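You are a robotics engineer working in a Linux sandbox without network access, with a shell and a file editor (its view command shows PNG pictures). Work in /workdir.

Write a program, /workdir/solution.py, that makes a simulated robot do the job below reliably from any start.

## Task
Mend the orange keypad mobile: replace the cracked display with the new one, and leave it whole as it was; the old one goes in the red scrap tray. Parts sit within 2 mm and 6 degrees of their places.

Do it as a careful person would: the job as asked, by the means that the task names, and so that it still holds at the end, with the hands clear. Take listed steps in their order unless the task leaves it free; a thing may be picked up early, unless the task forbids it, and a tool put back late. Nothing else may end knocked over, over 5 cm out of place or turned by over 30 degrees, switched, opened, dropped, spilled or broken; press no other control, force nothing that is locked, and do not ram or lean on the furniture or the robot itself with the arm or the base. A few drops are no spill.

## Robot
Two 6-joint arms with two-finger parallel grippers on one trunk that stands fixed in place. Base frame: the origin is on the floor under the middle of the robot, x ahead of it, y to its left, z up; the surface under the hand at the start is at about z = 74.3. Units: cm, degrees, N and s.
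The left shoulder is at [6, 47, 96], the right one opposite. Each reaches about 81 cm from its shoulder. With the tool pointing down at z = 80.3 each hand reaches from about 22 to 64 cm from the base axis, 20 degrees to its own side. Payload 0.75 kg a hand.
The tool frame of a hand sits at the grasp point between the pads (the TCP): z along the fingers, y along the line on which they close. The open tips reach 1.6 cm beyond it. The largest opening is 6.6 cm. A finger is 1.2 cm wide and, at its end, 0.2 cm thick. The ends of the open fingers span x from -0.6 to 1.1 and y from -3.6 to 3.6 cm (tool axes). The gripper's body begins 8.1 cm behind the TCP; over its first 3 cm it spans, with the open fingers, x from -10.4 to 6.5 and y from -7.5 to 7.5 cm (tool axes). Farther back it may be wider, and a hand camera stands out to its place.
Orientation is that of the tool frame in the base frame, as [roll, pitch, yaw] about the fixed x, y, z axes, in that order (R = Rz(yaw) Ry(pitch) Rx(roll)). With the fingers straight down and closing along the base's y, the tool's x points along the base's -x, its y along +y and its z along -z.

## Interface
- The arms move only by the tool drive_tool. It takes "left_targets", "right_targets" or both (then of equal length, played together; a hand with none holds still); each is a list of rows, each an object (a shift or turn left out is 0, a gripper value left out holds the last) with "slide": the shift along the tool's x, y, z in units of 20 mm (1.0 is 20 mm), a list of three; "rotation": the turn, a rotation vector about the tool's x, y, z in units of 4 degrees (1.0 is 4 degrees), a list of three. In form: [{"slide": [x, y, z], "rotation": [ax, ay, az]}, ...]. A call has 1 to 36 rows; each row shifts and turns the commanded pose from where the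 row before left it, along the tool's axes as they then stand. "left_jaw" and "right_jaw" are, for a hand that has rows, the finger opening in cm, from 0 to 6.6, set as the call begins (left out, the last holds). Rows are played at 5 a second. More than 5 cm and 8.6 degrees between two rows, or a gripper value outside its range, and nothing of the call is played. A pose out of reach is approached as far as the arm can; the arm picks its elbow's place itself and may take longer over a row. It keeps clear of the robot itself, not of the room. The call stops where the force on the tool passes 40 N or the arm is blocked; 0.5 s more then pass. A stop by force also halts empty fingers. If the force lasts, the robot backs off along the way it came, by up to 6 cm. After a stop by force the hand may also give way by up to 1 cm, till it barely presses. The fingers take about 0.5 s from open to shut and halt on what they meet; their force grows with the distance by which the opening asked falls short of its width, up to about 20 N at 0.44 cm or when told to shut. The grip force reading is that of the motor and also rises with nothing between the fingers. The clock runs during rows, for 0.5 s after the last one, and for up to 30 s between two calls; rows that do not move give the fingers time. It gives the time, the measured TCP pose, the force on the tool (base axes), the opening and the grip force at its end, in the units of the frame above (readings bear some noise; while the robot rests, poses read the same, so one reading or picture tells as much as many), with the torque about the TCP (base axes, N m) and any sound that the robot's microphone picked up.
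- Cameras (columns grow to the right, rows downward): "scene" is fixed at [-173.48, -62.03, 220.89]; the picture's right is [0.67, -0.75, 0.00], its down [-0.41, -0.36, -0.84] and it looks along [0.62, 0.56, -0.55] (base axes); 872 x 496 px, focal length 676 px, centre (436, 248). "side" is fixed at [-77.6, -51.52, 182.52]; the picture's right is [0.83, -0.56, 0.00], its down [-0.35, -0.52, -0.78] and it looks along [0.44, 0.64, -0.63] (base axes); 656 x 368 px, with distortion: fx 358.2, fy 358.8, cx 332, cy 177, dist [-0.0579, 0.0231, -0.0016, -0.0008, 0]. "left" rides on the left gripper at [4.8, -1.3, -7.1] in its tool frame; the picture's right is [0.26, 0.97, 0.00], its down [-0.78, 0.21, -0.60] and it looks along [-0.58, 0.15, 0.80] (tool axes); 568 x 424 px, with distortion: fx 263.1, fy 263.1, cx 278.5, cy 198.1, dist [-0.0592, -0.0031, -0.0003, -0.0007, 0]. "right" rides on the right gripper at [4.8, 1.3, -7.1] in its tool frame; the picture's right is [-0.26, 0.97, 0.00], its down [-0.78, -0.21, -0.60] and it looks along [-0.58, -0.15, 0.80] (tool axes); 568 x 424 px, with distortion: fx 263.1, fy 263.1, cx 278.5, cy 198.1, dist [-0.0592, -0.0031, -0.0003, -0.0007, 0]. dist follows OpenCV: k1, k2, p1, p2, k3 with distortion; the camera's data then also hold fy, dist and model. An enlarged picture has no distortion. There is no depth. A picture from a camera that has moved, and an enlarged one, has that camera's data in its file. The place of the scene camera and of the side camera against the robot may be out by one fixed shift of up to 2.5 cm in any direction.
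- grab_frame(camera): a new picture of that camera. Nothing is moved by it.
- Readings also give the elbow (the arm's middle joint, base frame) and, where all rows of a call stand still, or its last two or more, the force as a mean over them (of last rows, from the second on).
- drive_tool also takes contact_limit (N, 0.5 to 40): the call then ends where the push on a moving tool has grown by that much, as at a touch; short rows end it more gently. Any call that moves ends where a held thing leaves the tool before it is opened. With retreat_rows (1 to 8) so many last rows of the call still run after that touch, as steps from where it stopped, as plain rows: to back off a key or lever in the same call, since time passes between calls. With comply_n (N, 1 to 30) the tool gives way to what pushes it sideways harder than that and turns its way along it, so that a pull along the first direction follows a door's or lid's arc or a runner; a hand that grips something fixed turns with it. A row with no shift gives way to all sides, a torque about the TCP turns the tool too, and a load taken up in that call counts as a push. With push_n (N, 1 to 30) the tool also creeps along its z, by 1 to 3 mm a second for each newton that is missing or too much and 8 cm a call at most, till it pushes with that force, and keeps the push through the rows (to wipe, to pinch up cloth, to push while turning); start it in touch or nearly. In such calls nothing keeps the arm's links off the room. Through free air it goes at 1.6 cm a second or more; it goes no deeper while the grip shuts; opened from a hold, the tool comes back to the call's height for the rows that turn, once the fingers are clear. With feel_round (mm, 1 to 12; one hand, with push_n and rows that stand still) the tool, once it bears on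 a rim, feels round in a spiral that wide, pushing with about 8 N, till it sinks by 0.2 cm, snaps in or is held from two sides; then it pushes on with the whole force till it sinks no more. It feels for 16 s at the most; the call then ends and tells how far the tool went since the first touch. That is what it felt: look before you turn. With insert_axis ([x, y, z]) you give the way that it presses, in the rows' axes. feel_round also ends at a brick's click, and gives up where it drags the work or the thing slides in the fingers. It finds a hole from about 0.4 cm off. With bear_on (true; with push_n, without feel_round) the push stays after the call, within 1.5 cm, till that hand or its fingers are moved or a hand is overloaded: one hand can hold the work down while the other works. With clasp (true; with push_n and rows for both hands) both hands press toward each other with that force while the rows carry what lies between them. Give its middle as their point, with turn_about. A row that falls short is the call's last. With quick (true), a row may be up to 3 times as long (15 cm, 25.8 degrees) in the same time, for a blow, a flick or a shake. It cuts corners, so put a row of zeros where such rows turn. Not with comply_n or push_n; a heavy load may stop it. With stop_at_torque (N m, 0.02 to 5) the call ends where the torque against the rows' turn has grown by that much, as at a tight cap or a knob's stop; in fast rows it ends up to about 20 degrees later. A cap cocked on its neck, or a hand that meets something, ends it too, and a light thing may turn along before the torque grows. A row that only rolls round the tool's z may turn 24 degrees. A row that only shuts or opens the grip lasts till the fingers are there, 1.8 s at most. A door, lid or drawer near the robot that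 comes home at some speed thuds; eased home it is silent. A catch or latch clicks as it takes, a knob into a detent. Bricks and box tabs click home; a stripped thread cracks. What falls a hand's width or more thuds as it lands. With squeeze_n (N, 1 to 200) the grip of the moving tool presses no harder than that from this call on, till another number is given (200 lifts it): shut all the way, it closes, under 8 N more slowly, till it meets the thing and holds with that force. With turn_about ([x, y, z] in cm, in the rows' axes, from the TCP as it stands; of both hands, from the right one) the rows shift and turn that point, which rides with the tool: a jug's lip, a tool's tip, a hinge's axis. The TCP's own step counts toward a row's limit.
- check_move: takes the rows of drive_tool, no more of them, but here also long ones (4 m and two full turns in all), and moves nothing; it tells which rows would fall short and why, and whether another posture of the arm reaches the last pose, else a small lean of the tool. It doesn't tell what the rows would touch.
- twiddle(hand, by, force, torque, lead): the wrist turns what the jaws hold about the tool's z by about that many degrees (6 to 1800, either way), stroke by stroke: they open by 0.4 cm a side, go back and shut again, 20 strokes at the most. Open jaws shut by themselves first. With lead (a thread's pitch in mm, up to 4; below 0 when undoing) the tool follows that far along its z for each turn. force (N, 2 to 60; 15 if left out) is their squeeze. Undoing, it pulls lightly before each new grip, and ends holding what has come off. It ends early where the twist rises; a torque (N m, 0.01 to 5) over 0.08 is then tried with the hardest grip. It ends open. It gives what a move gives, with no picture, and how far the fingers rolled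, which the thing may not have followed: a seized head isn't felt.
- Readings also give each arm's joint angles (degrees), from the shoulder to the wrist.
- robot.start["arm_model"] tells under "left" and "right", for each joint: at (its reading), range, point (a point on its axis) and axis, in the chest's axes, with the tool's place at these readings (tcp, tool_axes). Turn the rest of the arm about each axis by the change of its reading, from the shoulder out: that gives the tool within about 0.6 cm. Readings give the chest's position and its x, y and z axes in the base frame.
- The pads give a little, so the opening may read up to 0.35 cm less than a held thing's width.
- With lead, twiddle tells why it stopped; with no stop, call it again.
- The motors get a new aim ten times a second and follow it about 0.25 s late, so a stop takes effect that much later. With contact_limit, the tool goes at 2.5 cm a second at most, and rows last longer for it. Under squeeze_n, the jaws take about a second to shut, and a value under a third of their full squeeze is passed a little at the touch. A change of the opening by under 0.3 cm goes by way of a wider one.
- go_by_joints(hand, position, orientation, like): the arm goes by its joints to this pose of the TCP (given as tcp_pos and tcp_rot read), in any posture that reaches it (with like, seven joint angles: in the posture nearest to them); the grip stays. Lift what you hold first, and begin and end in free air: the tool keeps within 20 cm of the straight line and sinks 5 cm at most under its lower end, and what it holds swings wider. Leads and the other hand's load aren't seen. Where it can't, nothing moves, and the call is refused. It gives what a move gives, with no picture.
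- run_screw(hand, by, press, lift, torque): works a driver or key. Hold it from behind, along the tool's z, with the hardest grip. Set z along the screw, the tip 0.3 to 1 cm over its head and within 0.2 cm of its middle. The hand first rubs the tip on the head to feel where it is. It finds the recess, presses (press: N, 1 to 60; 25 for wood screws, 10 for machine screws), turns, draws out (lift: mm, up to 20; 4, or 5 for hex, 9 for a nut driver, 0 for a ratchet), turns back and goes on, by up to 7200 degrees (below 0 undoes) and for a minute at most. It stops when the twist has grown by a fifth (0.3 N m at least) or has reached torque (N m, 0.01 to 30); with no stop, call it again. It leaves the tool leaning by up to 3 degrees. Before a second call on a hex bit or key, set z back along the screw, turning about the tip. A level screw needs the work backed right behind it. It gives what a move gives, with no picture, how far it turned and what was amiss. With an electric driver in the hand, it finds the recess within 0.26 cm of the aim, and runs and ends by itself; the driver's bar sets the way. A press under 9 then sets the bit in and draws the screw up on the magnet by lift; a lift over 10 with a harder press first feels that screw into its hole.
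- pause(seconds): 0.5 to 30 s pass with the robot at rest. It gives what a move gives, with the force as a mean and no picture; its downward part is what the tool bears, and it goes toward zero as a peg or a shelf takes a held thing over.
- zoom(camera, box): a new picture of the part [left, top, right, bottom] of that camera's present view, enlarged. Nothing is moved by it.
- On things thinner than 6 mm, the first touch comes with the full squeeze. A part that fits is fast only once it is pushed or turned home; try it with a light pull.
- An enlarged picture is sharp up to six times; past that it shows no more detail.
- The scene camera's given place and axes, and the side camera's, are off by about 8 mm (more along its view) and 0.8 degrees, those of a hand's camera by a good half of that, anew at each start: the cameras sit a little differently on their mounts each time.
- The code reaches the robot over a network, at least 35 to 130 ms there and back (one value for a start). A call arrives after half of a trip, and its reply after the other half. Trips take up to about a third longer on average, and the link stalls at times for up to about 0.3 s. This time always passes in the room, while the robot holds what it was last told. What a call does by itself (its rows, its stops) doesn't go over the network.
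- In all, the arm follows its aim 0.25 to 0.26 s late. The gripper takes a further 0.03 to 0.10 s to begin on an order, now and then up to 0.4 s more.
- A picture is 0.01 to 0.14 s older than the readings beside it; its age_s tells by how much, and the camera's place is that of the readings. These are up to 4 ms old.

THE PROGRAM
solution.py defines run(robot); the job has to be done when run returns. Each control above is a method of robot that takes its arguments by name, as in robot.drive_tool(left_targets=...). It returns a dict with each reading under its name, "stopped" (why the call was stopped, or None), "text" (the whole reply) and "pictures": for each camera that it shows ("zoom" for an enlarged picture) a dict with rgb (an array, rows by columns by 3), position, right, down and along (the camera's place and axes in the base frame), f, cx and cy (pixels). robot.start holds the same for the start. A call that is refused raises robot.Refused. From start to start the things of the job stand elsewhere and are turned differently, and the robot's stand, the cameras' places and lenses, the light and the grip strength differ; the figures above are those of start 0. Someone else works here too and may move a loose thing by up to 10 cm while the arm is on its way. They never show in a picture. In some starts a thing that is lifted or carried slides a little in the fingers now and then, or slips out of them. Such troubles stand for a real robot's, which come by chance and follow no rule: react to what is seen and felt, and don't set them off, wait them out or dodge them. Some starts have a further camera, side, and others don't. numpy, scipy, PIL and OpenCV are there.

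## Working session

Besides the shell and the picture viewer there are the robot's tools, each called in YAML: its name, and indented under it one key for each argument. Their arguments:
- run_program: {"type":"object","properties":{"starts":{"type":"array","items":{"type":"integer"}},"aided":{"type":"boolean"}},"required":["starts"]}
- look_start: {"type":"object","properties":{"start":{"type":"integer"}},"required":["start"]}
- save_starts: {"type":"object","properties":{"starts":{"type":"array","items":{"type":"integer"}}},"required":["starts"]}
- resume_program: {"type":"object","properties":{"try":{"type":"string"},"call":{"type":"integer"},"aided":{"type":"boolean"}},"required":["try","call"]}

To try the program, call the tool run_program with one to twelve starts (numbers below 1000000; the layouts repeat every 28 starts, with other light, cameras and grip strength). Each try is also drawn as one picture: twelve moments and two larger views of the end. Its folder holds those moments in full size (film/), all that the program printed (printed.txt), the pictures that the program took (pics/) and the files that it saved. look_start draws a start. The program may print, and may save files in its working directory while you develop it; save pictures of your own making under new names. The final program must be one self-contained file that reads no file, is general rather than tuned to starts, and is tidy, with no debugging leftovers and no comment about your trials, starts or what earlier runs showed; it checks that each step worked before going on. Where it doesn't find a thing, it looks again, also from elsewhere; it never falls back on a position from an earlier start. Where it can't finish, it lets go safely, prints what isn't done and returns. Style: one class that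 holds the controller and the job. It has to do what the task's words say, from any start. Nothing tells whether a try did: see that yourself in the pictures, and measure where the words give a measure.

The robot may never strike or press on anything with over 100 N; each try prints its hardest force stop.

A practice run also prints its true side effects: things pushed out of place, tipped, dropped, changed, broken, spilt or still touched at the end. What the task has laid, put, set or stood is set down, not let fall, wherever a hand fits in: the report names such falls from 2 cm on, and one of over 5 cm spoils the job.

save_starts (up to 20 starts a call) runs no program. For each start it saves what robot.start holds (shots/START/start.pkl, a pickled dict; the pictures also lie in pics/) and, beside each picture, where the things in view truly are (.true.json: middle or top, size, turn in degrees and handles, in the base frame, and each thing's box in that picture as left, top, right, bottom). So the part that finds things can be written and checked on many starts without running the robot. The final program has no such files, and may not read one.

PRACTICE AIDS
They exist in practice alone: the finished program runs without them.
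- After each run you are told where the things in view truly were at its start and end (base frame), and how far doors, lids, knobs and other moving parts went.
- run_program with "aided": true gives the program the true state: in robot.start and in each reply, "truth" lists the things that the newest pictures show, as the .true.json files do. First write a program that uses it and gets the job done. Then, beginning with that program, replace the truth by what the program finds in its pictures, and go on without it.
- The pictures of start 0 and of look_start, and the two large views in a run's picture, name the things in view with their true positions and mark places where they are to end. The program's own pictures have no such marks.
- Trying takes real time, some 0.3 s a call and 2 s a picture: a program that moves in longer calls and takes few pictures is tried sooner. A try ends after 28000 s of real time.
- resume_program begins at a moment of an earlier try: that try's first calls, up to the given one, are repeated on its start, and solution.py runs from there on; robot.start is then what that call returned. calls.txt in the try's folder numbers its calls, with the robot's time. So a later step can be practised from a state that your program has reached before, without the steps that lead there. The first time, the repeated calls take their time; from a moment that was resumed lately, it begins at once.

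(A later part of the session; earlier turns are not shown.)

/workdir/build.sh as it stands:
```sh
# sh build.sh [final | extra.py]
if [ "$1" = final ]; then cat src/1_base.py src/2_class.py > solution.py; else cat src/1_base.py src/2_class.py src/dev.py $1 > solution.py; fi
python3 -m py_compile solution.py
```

```bash
cd /workdir && awk '/ PULL /{f=1} f{print} /was pulled/{f=0}' runs/045_start204/log.txt | grep -v -e aim -e fix | sed 's/  */ /g; s/array//g; s/np.float64//g' | cut -c1-170; grep -n -B12 -A14 "camera module is not where" runs/045_start204/log.txt | grep -v -e aim | sed 's/  */ /g' | cut -c1-170
```

```text
 PULL new [17.73 -2. -1.6 13.62 -0.11 -3.86] ('right', ([15. , 1.25, -1.87]), 15, ([ 3.28, -3.77, 0. ]), (0.8063224405844847))
 settle 6 [-0.13 0.23 0.27 0.78 0.12 -0.06]
 F [3.4, 3.4, -0.2] [17.77 -2.11 -1.38]
 PULLED new [20.35 -5.01 -1.6 13.62 -0.11 -3.86] TRUE 19.5,-5.0 z-2.0..-1.5 y5 t0
PRINT Trying again: the new display was pulled.
 PULL board [-5.29 7.45 -2.09 -0.06 0.23 -0.08] ('left', ([-2.25, 7.5 , -1.84]), 15, ([-5. , -0.09, 0. ]), (2.2543164046913744))
 settle 7 [ 0.06 0.01 0.12 0.08 -0.02 -0.13]
 F [8.9, -14.9, -1.2] [-4.36 6.45 -0.79]
 PULLED board [-9.29 7.38 -2.09 -0.06 0.23 -0.08] TRUE -7.1,6.8 z-2.0..-1.6 y-6 t0
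PRINT Trying again: the main board was pulled.
 PULL frame [ -3.66 -16.34 -2.09 -0.04 0.02 -0.12] ('left', ([ 3. , -13. , -1.87]), 15, ([-4.32, -2.51, 0. ]), (0.9254390025897211))
 settle 8 [ 0.05 0.02 0.13 -0.48 0.09 -0.05]
 F [3.5, -6.0, -1.6] [ -0.71 -15.31 -1.21]
 PULLED frame [ -7.12 -18.35 -2.09 -0.04 0.02 -0.12] TRUE -6.4,-16.5 z-2.0..-0.6 y-31 t0
PRINT Trying again: the middle frame was pulled.
 PULL battery [ 9.66 -8.75 -2.09 -0.19 0.74 -0.06] ('right', ([ 9.5 , -5.5 , -1.87]), 15, ([ 0.25, -4.99, 0. ]), (2.185978862136335))
 settle 5 [-0.13 0.25 0.45 0.07 0.36 -0.19]
 F [4.2, 4.4, -1.0] [ 9.77 -9.59 -1.35]
 PULLED battery [ 9.86 -12.75 -2.09 -0.19 0.74 -0.06] TRUE 9.5,-12.9 z-2.0..-1.0 y-17 t0
PRINT Trying again: the battery was pulled.
 PULL cover [-1.47 -8.64 -2.04 0.24 0.06 0.05] ('left', ([ 0.5 , -5. , -1.87]), 15, ([-2.4 , -4.38, 0. ]), (1.088612582454398))
 settle 9 [ 0.06 0.15 0.29 0. -0.35 0.52]
 F [4.9, -5.8, 0.5] [-1.63 -8.65 -1.24]
 PULLED cover [ -3.4 -12.14 -2.04 0.24 0.06 0.05] TRUE -3.2,-12.3 z-2.0..-1.1 y-1 t0
PRINT Trying again: the back cover was pulled.
311- bear 0.8 tip [1.78 0.09 1.73] F [-1.2, 2.4, 11.0] clicks 1
312- bear 1.4 tip [1.78 0.09 1.72] F [-4.9, 6.0, 15.2] clicks 1
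313- F [-4.9, 6.0, 15.2] [1.78 0.09 1.72]
314-== pick camera from mat t=567.3 call 468 cpu 26 right at [-0.08 0. 0.67] dir 180 lean 15 cost 0.7
316- p89 fix r ok 121/127 jump [-0.01 0.08 -0.01 0.05 0.06 -0.07] tip [11.09 -0.25 2.06]
317- p90 see camera BAD sh0.01 n1 col-0.96 [11.63 0.55 -2. -0. -0. -4.82] d [ 0.43 0.85 -0.12 -0.36 -0.42 -8. ] 
318- p90 see camera BAD sh0.00 n0 col-0.98 [11.27 -0.34 -2. -0. 0. 3.18] d [ 0.03 -0.02 -0.12 -0.39 -0.39 0. ] 
319- p90 see camera BAD sh0.00 n0 col-0.96 [11.65 0.53 -1.88 0.35 0.43 -4.82] d [ 0.45 0.83 -0. 0. 0. -8. ] 
320- p89 see camera BAD sh0.00 n0 col-0.77 [11.16 1.73 -2. -0. 0. -4.82] d [ 0.03 2.05 -0.13 -0.36 -0.42 -8. ] 
321- p89 see camera BAD sh0.00 n0 col-0.85 [11.27 -0.34 -2. -0. 0. 3.18] d [ 0.03 -0.02 -0.12 -0.39 -0.39 0. ] 
322- p89 see camera BAD sh0.00 n0 col0.00 [13.17 -2.87 -3.7 1.85 44.03 10.62] d [ 1.79 -2.67 -1.79 2.68 43.56 7.46] 
323:PRINT Trying again: the camera module is not where it was.
324- F [-0.4, -0.7, -0.8] [11.14 -0.32 1.74]
327- p91 fix r ok 257/262 jump [-0.03 0.03 -0.01 0.06 -0.03 0.03] tip [8.91 1.44 8.17]
328- p92 see camera ok sh0.73 n72 col0.28 [ 16.7 -5.93 -0.97 135.81 111.27 1.84] d [ 0.27 -0.56 0.43 152.95 85.94 0.64] TRUE 16.7,-6.0 z-2.0..-1.1 y-11 t0
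329- study camera
331- p93 fix r ok 477/538 jump [ 0.59 -0.08 -0.23 -0.33 -0.1 0.12] tip [21.12 -7.5 5.22]
332- p94 see camera ok sh1.00 n101 col0.82 [16.63 -5.95 -2.01 -0.09 -0.06 79.25] d [ 0. -0.14 1.04 -175.91 0.91 2.89] TRUE 16.7,-6.0 z-2.0..-1.1 y-11 t0
334- p95 fix r ok 90/99 jump [ 0.02 0.31 -0.05 0.39 0.01 0.07] tip [19.8 -3.22 5.37]
335- p96 see camera ok sh0.99 n96 col0.73 [16.74 -5.92 -2.02 0.02 -0.2 78.69] d [ 0.05 -0.04 1.05 -175.9 0.03 3.11] TRUE 16.7,-6.0 z-2.0..-1.1 y-11 t0
337- p97 fix r FAILED 0/18 jump [0. 0. 0. 0. 0. 0.] tip [13.07 -4.6 5.42]
```

```bash
cd /workdir && sh build.sh
```

```text
(no output)
```

run_program:
  starts: [205,206,207,208,209,210,211,212,213,214,215,216]
  aided: true

```text
start 205: the program ran to its end; ended at 686 s after 650 calls; force stops 0; side effects: none; picture: runs/046_start205/film.png
truly, at the start (base frame, cm): new display middle [49.4, -18.7, 75.1], turned -102.0 degrees; front shell middle [45.0, 4.0, 76.9], turned -90.0 degrees; grey middle frame middle [45.0, 4.0, 77.3], turned -90.0 degrees; orange back cover middle [45.0, 4.0, 78.2], turned -90.0 degrees; red scrap tray top [32.0, -16.0, 74.7], turned -93.0 degrees; red scrap tray middle [32.0, -16.0, 75.5], turned -93.0 degrees; white spray pump middle [28.5, -34.3, 78.7], turned -90.0 degrees; yellow cloth middle [46.0, -37.5, 75.5]; phone repair leaflet middle [71.7, 9.9, 87.3], turned -94.0 degrees
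truly, at the end (base frame, cm): new display middle [45.0, 0.7, 76.9], turned -90.0 degrees; blue main board middle [45.0, 4.0, 77.4], turned -90.0 degrees; green phone battery middle [45.0, 6.9, 77.8], turned -90.0 degrees; black speaker box middle [44.9, 0.6, 77.8], turned -90.0 degrees; camera module middle [44.9, -1.2, 77.8], turned -90.0 degrees; front shell middle [45.0, 4.0, 76.9], turned -90.0 degrees; grey middle frame middle [45.0, 4.0, 77.3], turned -90.0 degrees; orange back cover middle [45.0, 4.0, 78.2], turned -90.0 degrees; cracked display middle [32.1, -15.8, 75.0], turned -93.0 degrees; red scrap tray top [32.0, -16.0, 74.7], turned -93.0 degrees; white spray pump middle [28.5, -34.3, 78.7], turned -90.0 degrees; yellow cloth middle [46.0, -37.5, 75.5]; red scrap tray middle [32.0, -16.0, 75.5], turned -93.0 degrees
The new display is in, the phone is closed and the cracked display lies in the tray.

start 206: the program ran to its end; ended at 637 s after 562 calls; force stops 0; side effects: none; picture: runs/046_start206/film.png
truly, at the start (base frame, cm): new display middle [54.8, -8.8, 74.6], turned -91.0 degrees; front shell middle [45.0, 4.0, 76.9], turned -90.0 degrees; grey middle frame middle [45.0, 4.0, 77.3], turned -90.0 degrees; orange back cover middle [45.0, 4.0, 78.2], turned -90.0 degrees; red scrap tray top [32.0, -16.0, 74.7], turned -93.0 degrees; red scrap tray middle [32.0, -16.0, 75.5], turned -93.0 degrees; white spray pump middle [28.5, -34.3, 78.7], turned -90.0 degrees; yellow cloth middle [46.0, -37.5, 75.5]
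truly, at the end (base frame, cm): new display middle [45.0, 0.7, 76.9], turned -90.0 degrees; blue main board middle [45.0, 4.0, 77.4], turned -90.0 degrees; green phone battery middle [45.0, 6.9, 77.8], turned -90.0 degrees; black speaker box middle [44.9, 0.5, 77.8], turned -90.0 degrees; camera module middle [44.9, -1.2, 77.8], turned -90.0 degrees; front shell middle [45.0, 4.0, 76.9], turned -90.0 degrees; grey middle frame middle [45.0, 4.0, 77.3], turned -90.0 degrees; orange back cover middle [45.0, 4.0, 78.2], turned -90.0 degrees; cracked display middle [32.2, -15.8, 75.0], turned -93.0 degrees; red scrap tray top [31.9, -16.0, 74.7], turned -93.0 degrees; white spray pump middle [28.5, -34.3, 78.7], turned -90.0 degrees; yellow cloth middle [46.0, -37.5, 75.5]; red scrap tray middle [31.9, -16.0, 75.5], turned -93.0 degrees
The new display is in, the phone is closed and the cracked display lies in the tray.

start 207: the program ran to its end; ended at 615 s after 582 calls; force stops 0; side effects: none; picture: runs/046_start207/film.png
truly, at the start (base frame, cm): new display middle [41.4, -22.7, 74.6], turned -97.0 degrees; front shell middle [45.0, -1.0, 76.9], turned -90.0 degrees; grey middle frame middle [45.0, -1.0, 77.3], turned -90.0 degrees; orange back cover middle [45.0, -1.0, 78.2], turned -90.0 degrees; red scrap tray top [32.0, -21.0, 74.7], turned -93.0 degrees; red scrap tray middle [32.0, -21.0, 75.5], turned -93.0 degrees; white spray pump middle [28.5, -39.3, 78.7], turned -90.0 degrees; yellow cloth middle [46.0, -42.5, 75.5]; phone repair leaflet middle [71.3, -6.9, 87.3], turned -87.0 degrees
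truly, at the end (base frame, cm): new display middle [45.0, -4.2, 76.9], turned -90.0 degrees; blue main board middle [45.0, -1.0, 77.4], turned -90.0 degrees; green phone battery middle [45.0, 1.8, 77.8], turned -90.0 degrees; black speaker box middle [45.0, -4.5, 77.8], turned -90.0 degrees; camera module middle [45.0, -6.2, 77.8], turned -89.0 degrees; front shell middle [45.0, -1.0, 76.9], turned -90.0 degrees; grey middle frame middle [45.0, -1.0, 77.3], turned -90.0 degrees; orange back cover middle [45.0, -1.0, 78.2], turned -90.0 degrees; cracked display middle [32.1, -20.9, 75.0], turned -93.0 degrees; red scrap tray top [31.9, -21.0, 74.7], turned -93.0 degrees; white spray pump middle [28.5, -39.3, 78.7], turned -90.0 degrees; red scrap tray middle [31.9, -21.0, 75.5], turned -93.0 degrees; yellow cloth middle [46.0, -42.5, 75.5]
The new display is in, the phone is closed and the cracked display lies in the tray.

start 208: the program ran to its end; ended at 707 s after 628 calls; force stops 0; side effects: none; picture: runs/046_start208/film.png
truly, at the start (base frame, cm): new display middle [51.3, -12.0, 75.2], turned -103.0 degrees; front shell middle [45.0, 4.0, 76.9], turned -90.0 degrees; grey middle frame middle [45.0, 4.0, 77.3], turned -90.0 degrees; orange back cover middle [45.0, 4.0, 78.2], turned -90.0 degrees; red scrap tray top [32.0, -16.0, 74.7], turned -93.0 degrees; white spray pump middle [28.5, -34.3, 78.7], turned -90.0 degrees; red scrap tray middle [32.0, -16.0, 75.5], turned -93.0 degrees; yellow cloth middle [46.0, -37.5, 75.5]
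truly, at the end (base frame, cm): new display middle [45.0, 0.7, 76.9], turned -90.0 degrees; blue main board middle [45.0, 4.0, 77.4], turned -90.0 degrees; green phone battery middle [45.0, 6.9, 77.8], turned -90.0 degrees; black speaker box middle [45.0, 0.5, 77.8], turned -90.0 degrees; camera module middle [45.0, -1.2, 77.8], turned -90.0 degrees; front shell middle [45.0, 4.0, 76.9], turned -90.0 degrees; grey middle frame middle [45.0, 4.0, 77.3], turned -90.0 degrees; orange back cover middle [45.0, 4.0, 78.2], turned -90.0 degrees; cracked display middle [32.0, -15.9, 75.0], turned -93.0 degrees; red scrap tray top [31.8, -16.0, 74.7], turned -93.0 degrees; white spray pump middle [28.5, -34.3, 78.7], turned -90.0 degrees; yellow cloth middle [46.0, -37.5, 75.5]; red scrap tray middle [31.8, -16.0, 75.5], turned -93.0 degrees
The new display is in, the phone is closed and the cracked display lies in the tray.

start 209: the program ran to its end; ended at 665 s after 645 calls; force stops 0; side effects: none; picture: runs/046_start209/film.png
truly, at the start (base frame, cm): new display middle [44.4, -15.9, 75.0], turned -109.0 degrees; front shell middle [45.0, -1.0, 76.9], turned -90.0 degrees; grey middle frame middle [45.0, -1.0, 77.3], turned -90.0 degrees; orange back cover middle [45.0, -1.0, 78.2], turned -90.0 degrees; red scrap tray top [32.0, -21.0, 74.7], turned -93.0 degrees; red scrap tray middle [32.0, -21.0, 75.5], turned -93.0 degrees; white spray pump middle [28.5, -39.3, 78.7], turned -90.0 degrees; yellow cloth middle [46.0, -42.5, 75.5]; phone repair leaflet middle [72.9, -8.5, 87.3], turned -95.0 degrees
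truly, at the end (base frame, cm): new display middle [45.0, -4.3, 76.9], turned -90.0 degrees; blue main board middle [45.0, -1.0, 77.4], turned -90.0 degrees; green phone battery middle [45.0, 1.8, 77.8], turned -90.0 degrees; black speaker box middle [44.9, -4.5, 77.8], turned -90.0 degrees; camera module middle [44.9, -6.2, 77.8], turned -90.0 degrees; front shell middle [45.0, -1.0, 76.9], turned -90.0 degrees; grey middle frame middle [45.0, -1.0, 77.3], turned -90.0 degrees; orange back cover middle [45.0, -1.0, 78.2], turned -90.0 degrees; cracked display middle [31.9, -21.0, 75.0], turned -93.0 degrees; red scrap tray top [31.8, -21.0, 74.7], turned -93.0 degrees; white spray pump middle [28.5, -39.3, 78.7], turned -90.0 degrees; red scrap tray middle [31.8, -21.0, 75.5], turned -93.0 degrees; yellow cloth middle [46.0, -42.5, 75.5]
Trying again: the fingers do not get to the back cover.
The new display is in, the phone is closed and the cracked display lies in the tray.

start 210: the program ran to its end; ended at 702 s after 636 calls; force stops 0; side effects: none; picture: runs/046_start210/film.png
truly, at the start (base frame, cm): new display middle [43.1, -17.9, 75.1], turned -113.0 degrees; front shell middle [45.0, 4.0, 76.9], turned -90.0 degrees; grey middle frame middle [45.0, 4.0, 77.3], turned -90.0 degrees; orange back cover middle [45.0, 4.0, 78.2], turned -90.0 degrees; red scrap tray top [32.0, -16.0, 74.7], turned -93.0 degrees; white spray pump middle [28.5, -34.3, 78.7], turned -90.0 degrees; red scrap tray middle [32.0, -16.0, 75.5], turned -93.0 degrees; yellow cloth middle [46.0, -37.5, 75.5]
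truly, at the end (base frame, cm): new display middle [45.0, 0.8, 76.9], turned -90.0 degrees; blue main board middle [45.0, 4.0, 77.4], turned -90.0 degrees; green phone battery middle [45.0, 6.9, 77.8], turned -90.0 degrees; black speaker box middle [45.0, 0.6, 77.8], turned -90.0 degrees; camera module middle [45.0, -1.2, 77.8], turned -90.0 degrees; front shell middle [45.0, 4.0, 76.9], turned -90.0 degrees; grey middle frame middle [45.0, 4.0, 77.3], turned -90.0 degrees; orange back cover middle [45.0, 4.0, 78.2], turned -90.0 degrees; cracked display middle [32.1, -15.8, 75.0], turned -93.0 degrees; red scrap tray top [31.9, -16.0, 74.7], turned -93.0 degrees; white spray pump middle [28.5, -34.3, 78.7], turned -90.0 degrees; yellow cloth middle [46.0, -37.5, 75.5]; red scrap tray middle [31.9, -16.0, 75.5], turned -93.0 degrees
The new display is in, the phone is closed and the cracked display lies in the tray.

start 211: the program ran to its end; ended at 632 s after 573 calls; force stops 0; side effects: none; picture: runs/046_start211/film.png
truly, at the start (base frame, cm): new display middle [41.0, -20.0, 74.6], turned -86.0 degrees; front shell middle [45.0, -1.0, 76.9], turned -90.0 degrees; grey middle frame middle [45.0, -1.0, 77.3], turned -90.0 degrees; orange back cover middle [45.0, -1.0, 78.2], turned -90.0 degrees; red scrap tray top [32.0, -21.0, 74.7], turned -93.0 degrees; red scrap tray middle [32.0, -21.0, 75.5], turned -93.0 degrees; white spray pump middle [28.5, -39.3, 78.7], turned -90.0 degrees; phone repair leaflet middle [72.8, 2.9, 87.3], turned -92.0 degrees; yellow cloth middle [46.0, -42.5, 75.5]
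truly, at the end (base frame, cm): new display middle [45.0, -4.3, 76.9], turned -90.0 degrees; blue main board middle [45.0, -1.0, 77.4], turned -90.0 degrees; green phone battery middle [45.0, 1.9, 77.8], turned -90.0 degrees; black speaker box middle [45.0, -4.4, 77.8], turned -90.0 degrees; camera module middle [45.0, -6.2, 77.8], turned -91.0 degrees; front shell middle [45.0, -1.0, 76.9], turned -90.0 degrees; grey middle frame middle [45.0, -1.0, 77.3], turned -90.0 degrees; orange back cover middle [45.0, -1.0, 78.2], turned -90.0 degrees; cracked display middle [32.1, -21.1, 75.0], turned -93.0 degrees; red scrap tray top [32.3, -20.9, 74.7], turned -93.0 degrees; white spray pump middle [28.5, -39.3, 78.7], turned -90.0 degrees; red scrap tray middle [32.3, -20.9, 75.5], turned -93.0 degrees; yellow cloth middle [46.0, -42.5, 75.5]
The new display is in, the phone is closed and the cracked display lies in the tray.

start 212: the program ran to its end; ended at 773 s after 714 calls; force stops 0; side effects: none; picture: runs/046_start212/film.png
truly, at the start (base frame, cm): new display middle [55.8, -19.8, 74.6], turned -91.0 degrees; front shell middle [50.0, -6.0, 76.9], turned -90.0 degrees; grey middle frame middle [50.0, -6.0, 77.3], turned -90.0 degrees; orange back cover middle [50.0, -6.0, 78.2], turned -90.0 degrees; red scrap tray top [44.1, -25.9, 74.7], turned -90.0 degrees; white spray pump middle [33.5, -44.3, 78.7], turned -90.0 degrees; red scrap tray middle [44.1, -25.9, 75.5], turned -90.0 degrees; yellow cloth middle [51.0, -47.5, 75.5]
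truly, at the end (base frame, cm): new display middle [50.0, -9.2, 76.9], turned -90.0 degrees; front shell middle [50.0, -6.0, 76.9], turned -90.0 degrees; grey middle frame middle [50.0, -6.0, 77.3], turned -90.0 degrees; orange back cover middle [50.0, -6.0, 78.2], turned -90.0 degrees; cracked display middle [44.3, -25.8, 75.0], turned -91.0 degrees; red scrap tray top [44.0, -25.9, 74.7], turned -91.0 degrees; white spray pump middle [33.5, -44.3, 78.7], turned -90.0 degrees; red scrap tray middle [44.0, -25.9, 75.5], turned -91.0 degrees; yellow cloth middle [51.0, -47.5, 75.5]
The new display is in, the phone is closed and the cracked display lies in the tray.

start 213: the program ran to its end; ended at 649 s after 567 calls; force stops 0; side effects: none; picture: runs/046_start213/film.png
truly, at the start (base frame, cm): new display middle [51.3, -5.2, 75.0], turned -123.0 degrees; front shell middle [45.0, 9.0, 76.9], turned -90.0 degrees; grey middle frame middle [45.0, 9.0, 77.3], turned -90.0 degrees; orange back cover middle [45.0, 9.0, 78.2], turned -90.0 degrees; red scrap tray top [32.0, -11.0, 74.7], turned -93.0 degrees; red scrap tray middle [32.0, -11.0, 75.5], turned -93.0 degrees; white spray pump middle [28.5, -29.3, 78.7], turned -90.0 degrees; yellow cloth middle [46.0, -32.5, 75.5]
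truly, at the end (base frame, cm): front shell middle [45.0, 9.0, 76.9], turned -90.0 degrees; grey middle frame middle [45.0, 9.0, 77.3], turned -90.0 degrees; orange back cover middle [45.0, 9.0, 78.2], turned -90.0 degrees; cracked display middle [32.3, -11.2, 75.0], turned -92.0 degrees; red scrap tray top [32.1, -11.0, 74.7], turned -93.0 degrees; white spray pump middle [28.5, -29.3, 78.7], turned -90.0 degrees; yellow cloth middle [46.0, -32.5, 75.5]; red scrap tray middle [32.1, -11.0, 75.5], turned -93.0 degrees
The new display is in, the phone is closed and the cracked display lies in the tray.

start 214: the program ran to its end; ended at 790 s after 662 calls; force stops 0; side effects: none; picture: runs/046_start214/film.png
truly, at the start (base frame, cm): new display middle [49.2, -11.6, 75.1], turned -95.0 degrees; front shell middle [45.0, 4.0, 76.9], turned -90.0 degrees; grey middle frame middle [45.0, 4.0, 77.3], turned -90.0 degrees; orange back cover middle [45.0, 4.0, 78.2], turned -90.0 degrees; red scrap tray top [32.0, -16.0, 74.7], turned -93.0 degrees; white spray pump middle [28.5, -34.3, 78.7], turned -90.0 degrees; red scrap tray middle [32.0, -16.0, 75.5], turned -93.0 degrees; yellow cloth middle [46.0, -37.5, 75.5]
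truly, at the end (base frame, cm): blue main board middle [45.0, 4.0, 77.4], turned -90.0 degrees; green phone battery middle [44.9, 6.9, 77.8], turned -90.0 degrees; black speaker box middle [45.0, 0.6, 77.8], turned -90.0 degrees; camera module middle [45.0, -1.2, 77.8], turned -90.0 degrees; grey middle frame middle [45.0, 4.0, 77.3], turned -90.0 degrees; orange back cover middle [45.0, 4.0, 78.2], turned -89.0 degrees; cracked display middle [31.9, -16.0, 75.0], turned -93.0 degrees; red scrap tray top [32.0, -16.0, 74.7], turned -93.0 degrees; white spray pump middle [28.5, -34.3, 78.7], turned -90.0 degrees; yellow cloth middle [46.0, -37.5, 75.5]; red scrap tray middle [32.0, -16.0, 75.5], turned -93.0 degrees
Trying again: the camera module is not where it was.
The new display is in, the phone is closed and the cracked display lies in the tray.

start 215: the program ran to its end; ended at 597 s after 560 calls; force stops 0; side effects: none; picture: runs/046_start215/film.png
truly, at the start (base frame, cm): new display middle [52.8, -20.7, 75.1], turned -100.0 degrees; front shell middle [45.0, -1.0, 76.9], turned -90.0 degrees; grey middle frame middle [45.0, -1.0, 77.3], turned -90.0 degrees; orange back cover middle [45.0, -1.0, 78.2], turned -90.0 degrees; red scrap tray top [32.0, -21.0, 74.7], turned -93.0 degrees; white spray pump middle [28.5, -39.3, 78.7], turned -90.0 degrees; red scrap tray middle [32.0, -21.0, 75.5], turned -93.0 degrees; yellow cloth middle [46.0, -42.5, 75.5]
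truly, at the end (base frame, cm): new display middle [45.0, -4.3, 76.9], turned -90.0 degrees; blue main board middle [45.0, -1.0, 77.4], turned -90.0 degrees; green phone battery middle [45.0, 1.9, 77.8], turned -90.0 degrees; black speaker box middle [45.0, -4.4, 77.8], turned -91.0 degrees; camera module middle [44.9, -6.2, 77.8], turned -91.0 degrees; front shell middle [45.0, -1.0, 76.9], turned -90.0 degrees; grey middle frame middle [45.0, -1.0, 77.3], turned -90.0 degrees; orange back cover middle [45.0, -1.0, 78.2], turned -90.0 degrees; cracked display middle [31.9, -21.0, 75.0], turned -94.0 degrees; red scrap tray top [31.8, -21.0, 74.7], turned -93.0 degrees; white spray pump middle [28.5, -39.3, 78.7], turned -90.0 degrees; red scrap tray middle [31.8, -21.0, 75.5], turned -93.0 degrees; yellow cloth middle [46.0, -42.5, 75.5]
The new display is in, the phone is closed and the cracked display lies in the tray.

start 216: the program ran to its end; ended at 1814 s after 1144 calls; force stops 0; side effects: none; picture: runs/046_start216/film.png
truly, at the start (base frame, cm): new display middle [49.2, -14.7, 74.9], turned -53.0 degrees; front shell middle [45.0, -1.0, 76.9], turned -90.0 degrees; grey middle frame middle [45.0, -1.0, 77.3], turned -90.0 degrees; orange back cover middle [45.0, -1.0, 78.2], turned -90.0 degrees; red scrap tray top [32.0, -21.0, 74.7], turned -93.0 degrees; white spray pump middle [28.5, -39.3, 78.7], turned -90.0 degrees; red scrap tray middle [32.0, -21.0, 75.5], turned -93.0 degrees; yellow cloth middle [46.0, -42.5, 75.5]; phone repair leaflet middle [74.2, -0.8, 87.3], turned -97.0 degrees
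truly, at the end (base frame, cm): new display middle [45.0, -4.2, 76.9], turned -90.0 degrees; blue main board middle [45.0, -1.0, 77.4], turned -90.0 degrees; green phone battery middle [39.1, 3.3, 74.8], turned -89.0 degrees; black speaker box middle [39.6, -3.9, 74.8], turned -93.0 degrees; camera module middle [38.5, -7.9, 74.8], turned -90.0 degrees; front shell middle [45.0, -1.0, 76.9], turned -90.0 degrees; grey middle frame middle [31.4, 0.0, 75.0], turned -90.0 degrees; orange back cover middle [31.5, 0.0, 75.9], turned -90.0 degrees; cracked display middle [32.0, -20.9, 75.0], turned -94.0 degrees; red scrap tray top [31.9, -21.0, 74.7], turned -93.0 degrees; white spray pump middle [28.5, -39.3, 78.7], turned -93.0 degrees; red scrap tray middle [31.9, -21.0, 75.5], turned -93.0 degrees; yellow cloth middle [46.0, -42.5, 75.5]
Trying again: something is in the way under the back cover.
Backing off: something is in the way under the back cover.
Trying again: the middle frame is not to be seen in the phone.
Trying again: the battery is not to be seen in the phone.
Trying again: the speaker is not to be seen in the phone.
Trying again: the middle frame cannot be taken as it seems to lie.
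Trying again: the middle frame is not where it was.
Trying again: the middle frame is nowhere to be seen.
Trying again: the middle frame cannot be taken as it seems to lie.
Trying again: the middle frame is nowhere to be seen.
Trying again: the middle frame is not where it was.
Trying again: the middle frame is not where it was.
Trying again: the middle frame is nowhere to be seen.
Trying again: the middle frame is nowhere to be seen.
Trying again: the middle frame is not where it was.
Trying again: the middle frame is nowhere to be seen.
Not finished: the middle frame is nowhere to be seen. Not in place: middle frame, camera module, speaker, battery, back cover.
```

```bash
cd /workdir; python3 sm.py 046 | cut -c1-200 | head -70; grep -n -e "^==" -e PRINT runs/046_start216/log.txt | cut -c1-150
```

```text
046_start205 17 picks: new<l r15 | boar<m l15 in2 | fram<m l15 in2 snap | spea<m l15 in2 pop snap | cove<m l15 in2 snap | END t 686.0 calls 650 pics 120 cpu 36
046_start206 15 picks: fram<s r20 s3 pop | new<l r15 in1 | fram<m l15 in3 snap pop snap | cove<m l15 in2 snap | END t 636.5 calls 562 pics 112 cpu 29
046_start207 14 picks: cove<s l15 s3 pop | new<l r10 in1 | fram<m r15 in2 snap | cove<m l15 in3 snap | END t 614.6 calls 582 pics 109 cpu 31
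046_start208 16 picks: new<l r15 in2 | fram<m l15 in3 | spea<m r15 in2 | cove<m l15 in2 snap | END t 707.3 calls 628 pics 117 cpu 33
046_start209 15 picks: cove<s l15 s4 !the fingers do not get to the back cover. | cove<s r15 c4.7 pop | fram<s r15 pop snap pop | new<l r15 in2 | fram<m r15 in3 snap pop snap | batt<m r15 in2 | cove<m
046_start210 16 picks: new<l r15 s3 | new<m r15 in2 | fram<m l15 in2 snap | batt<m l15 in2 | cove<m l15 in3 snap | END t 701.5 calls 636 pics 119 cpu 37
046_start211 14 picks: cove<s l15 pop, pop snap | spea<s r15 s3 pop snap | new<l r15 in1 | fram<m r15 in2 snap | cove<m l15 in2 snap | END t 632.3 calls 573 pics 111 cpu 33
046_start212 17 picks: new<l r15 in1 | fram<m r15 in4 snap pop snap pop | fram<l r15 | fram<m r15 in2 snap | batt<m r15 in2 | cove<m r15 in2 snap | END t 772.9 calls 714 pics 131 cpu 35
046_start213 14 picks: new<l r30 c3.7 in1 | fram<m l15 in2 snap | spea<m l15 in2 | cove<m l15 in2 snap | END t 648.9 calls 567 pics 109 cpu 31
046_start214 16 picks: new<l r15 in2 | fram<m l15 in3 snap pop snap | came<m r15 !the camera module is not where it was. | came<l r10 in3 | cove<m l15 in2 snap | END t 789.6 calls 662 pics 125 cpu 40
046_start215 14 picks: new<l r10 c4.2 in1 | fram<m r15 in2 snap | spea<m r15 in2 | cove<m l20 in2 snap | END t 596.6 calls 560 pics 109 cpu 30
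046_start216 13 picks: cove<s l15 s3 pop, pop !something is in the way under the back cover. !something is in the way under the back cover. !the middle frame is not to be seen in the pho | batt<s r15 
26:== pick cover from seat t=62.7 call 44 cpu 8 left at [-0.  -0.   0.4] dir 0 lean 15 cost 0.0
39:PRINT Trying again: something is in the way under the back cover.
44:PRINT Backing off: something is in the way under the back cover.
60:PRINT Trying again: the middle frame is not to be seen in the phone.
124:== pick battery from seat t=269.4 call 181 cpu 100 right at [0.   0.   0.69] dir 180 lean 15 cost 0.0
132:PRINT Trying again: the battery is not to be seen in the phone.
137:== pick speaker from seat t=285.6 call 192 cpu 107 right at [0.   0.   0.67] dir 180 lean 15 cost 0.0
145:PRINT Trying again: the speaker is not to be seen in the phone.
151:== pick camera from seat t=301.1 call 204 cpu 114 right at [-0.08  0.    0.67] dir 180 lean 15 cost 0.0
166:== pick board from seat t=330.1 call 229 cpu 116 right at [1.2  0.   0.23] dir 180 lean 15 cost 0.0
183:== pick old from seat t=361.2 call 258 cpu 117 right at [-0.4   0.    0.17] dir 180 lean 15 cost 0.0
198:== pick new from loose t=395.9 call 290 cpu 118 right at [-0.4  -0.02  0.18] dir 180 lean 15 cost 0.3
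338:== pick board from mat t=508.8 call 417 cpu 121 right at [ 1.2  -0.    0.23] dir 180 lean 15 cost 0.0
385:PRINT Trying again: the middle frame cannot be taken as it seems to lie.
426:== pick frame from loose t=645.3 call 511 cpu 175 right at [ 0.05 -0.    0.6 ] dir -90 lean 15 cost 3.4
435:PRINT Trying again: the middle frame is not where it was.
497:PRINT Trying again: the middle frame is nowhere to be seen.
537:PRINT Trying again: the middle frame cannot be taken as it seems to lie.
604:PRINT Trying again: the middle frame is nowhere to be seen.
644:== pick frame from loose t=1142.2 call 781 cpu 437 right at [ 0.05 -0.    0.6 ] dir -90 lean 15 cost 3.4
653:== pick frame from loose t=1154.0 call 785 cpu 439 right at [ 0.03 -0.7   0.6 ] dir 90 lean 15 cost 3.5
662:PRINT Trying again: the middle frame is not where it was.
703:== pick frame from loose t=1254.9 call 842 cpu 490 right at [ 0.04 -0.    0.64] dir -90 lean 20 cost 2.7
712:PRINT Trying again: the middle frame is not where it was.
774:PRINT Trying again: the middle frame is nowhere to be seen.
836:PRINT Trying again: the middle frame is nowhere to be seen.
876:== pick frame from loose t=1652.3 call 1055 cpu 699 right at [ 0.05 -0.    0.6 ] dir -90 lean 15 cost 3.5
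885:PRINT Trying again: the middle frame is not where it was.
947:PRINT Trying again: the middle frame is nowhere to be seen.
949:PRINT Not finished: the middle frame is nowhere to be seen. Not in place: middle frame, camera module, speaker, battery, back cover.
```

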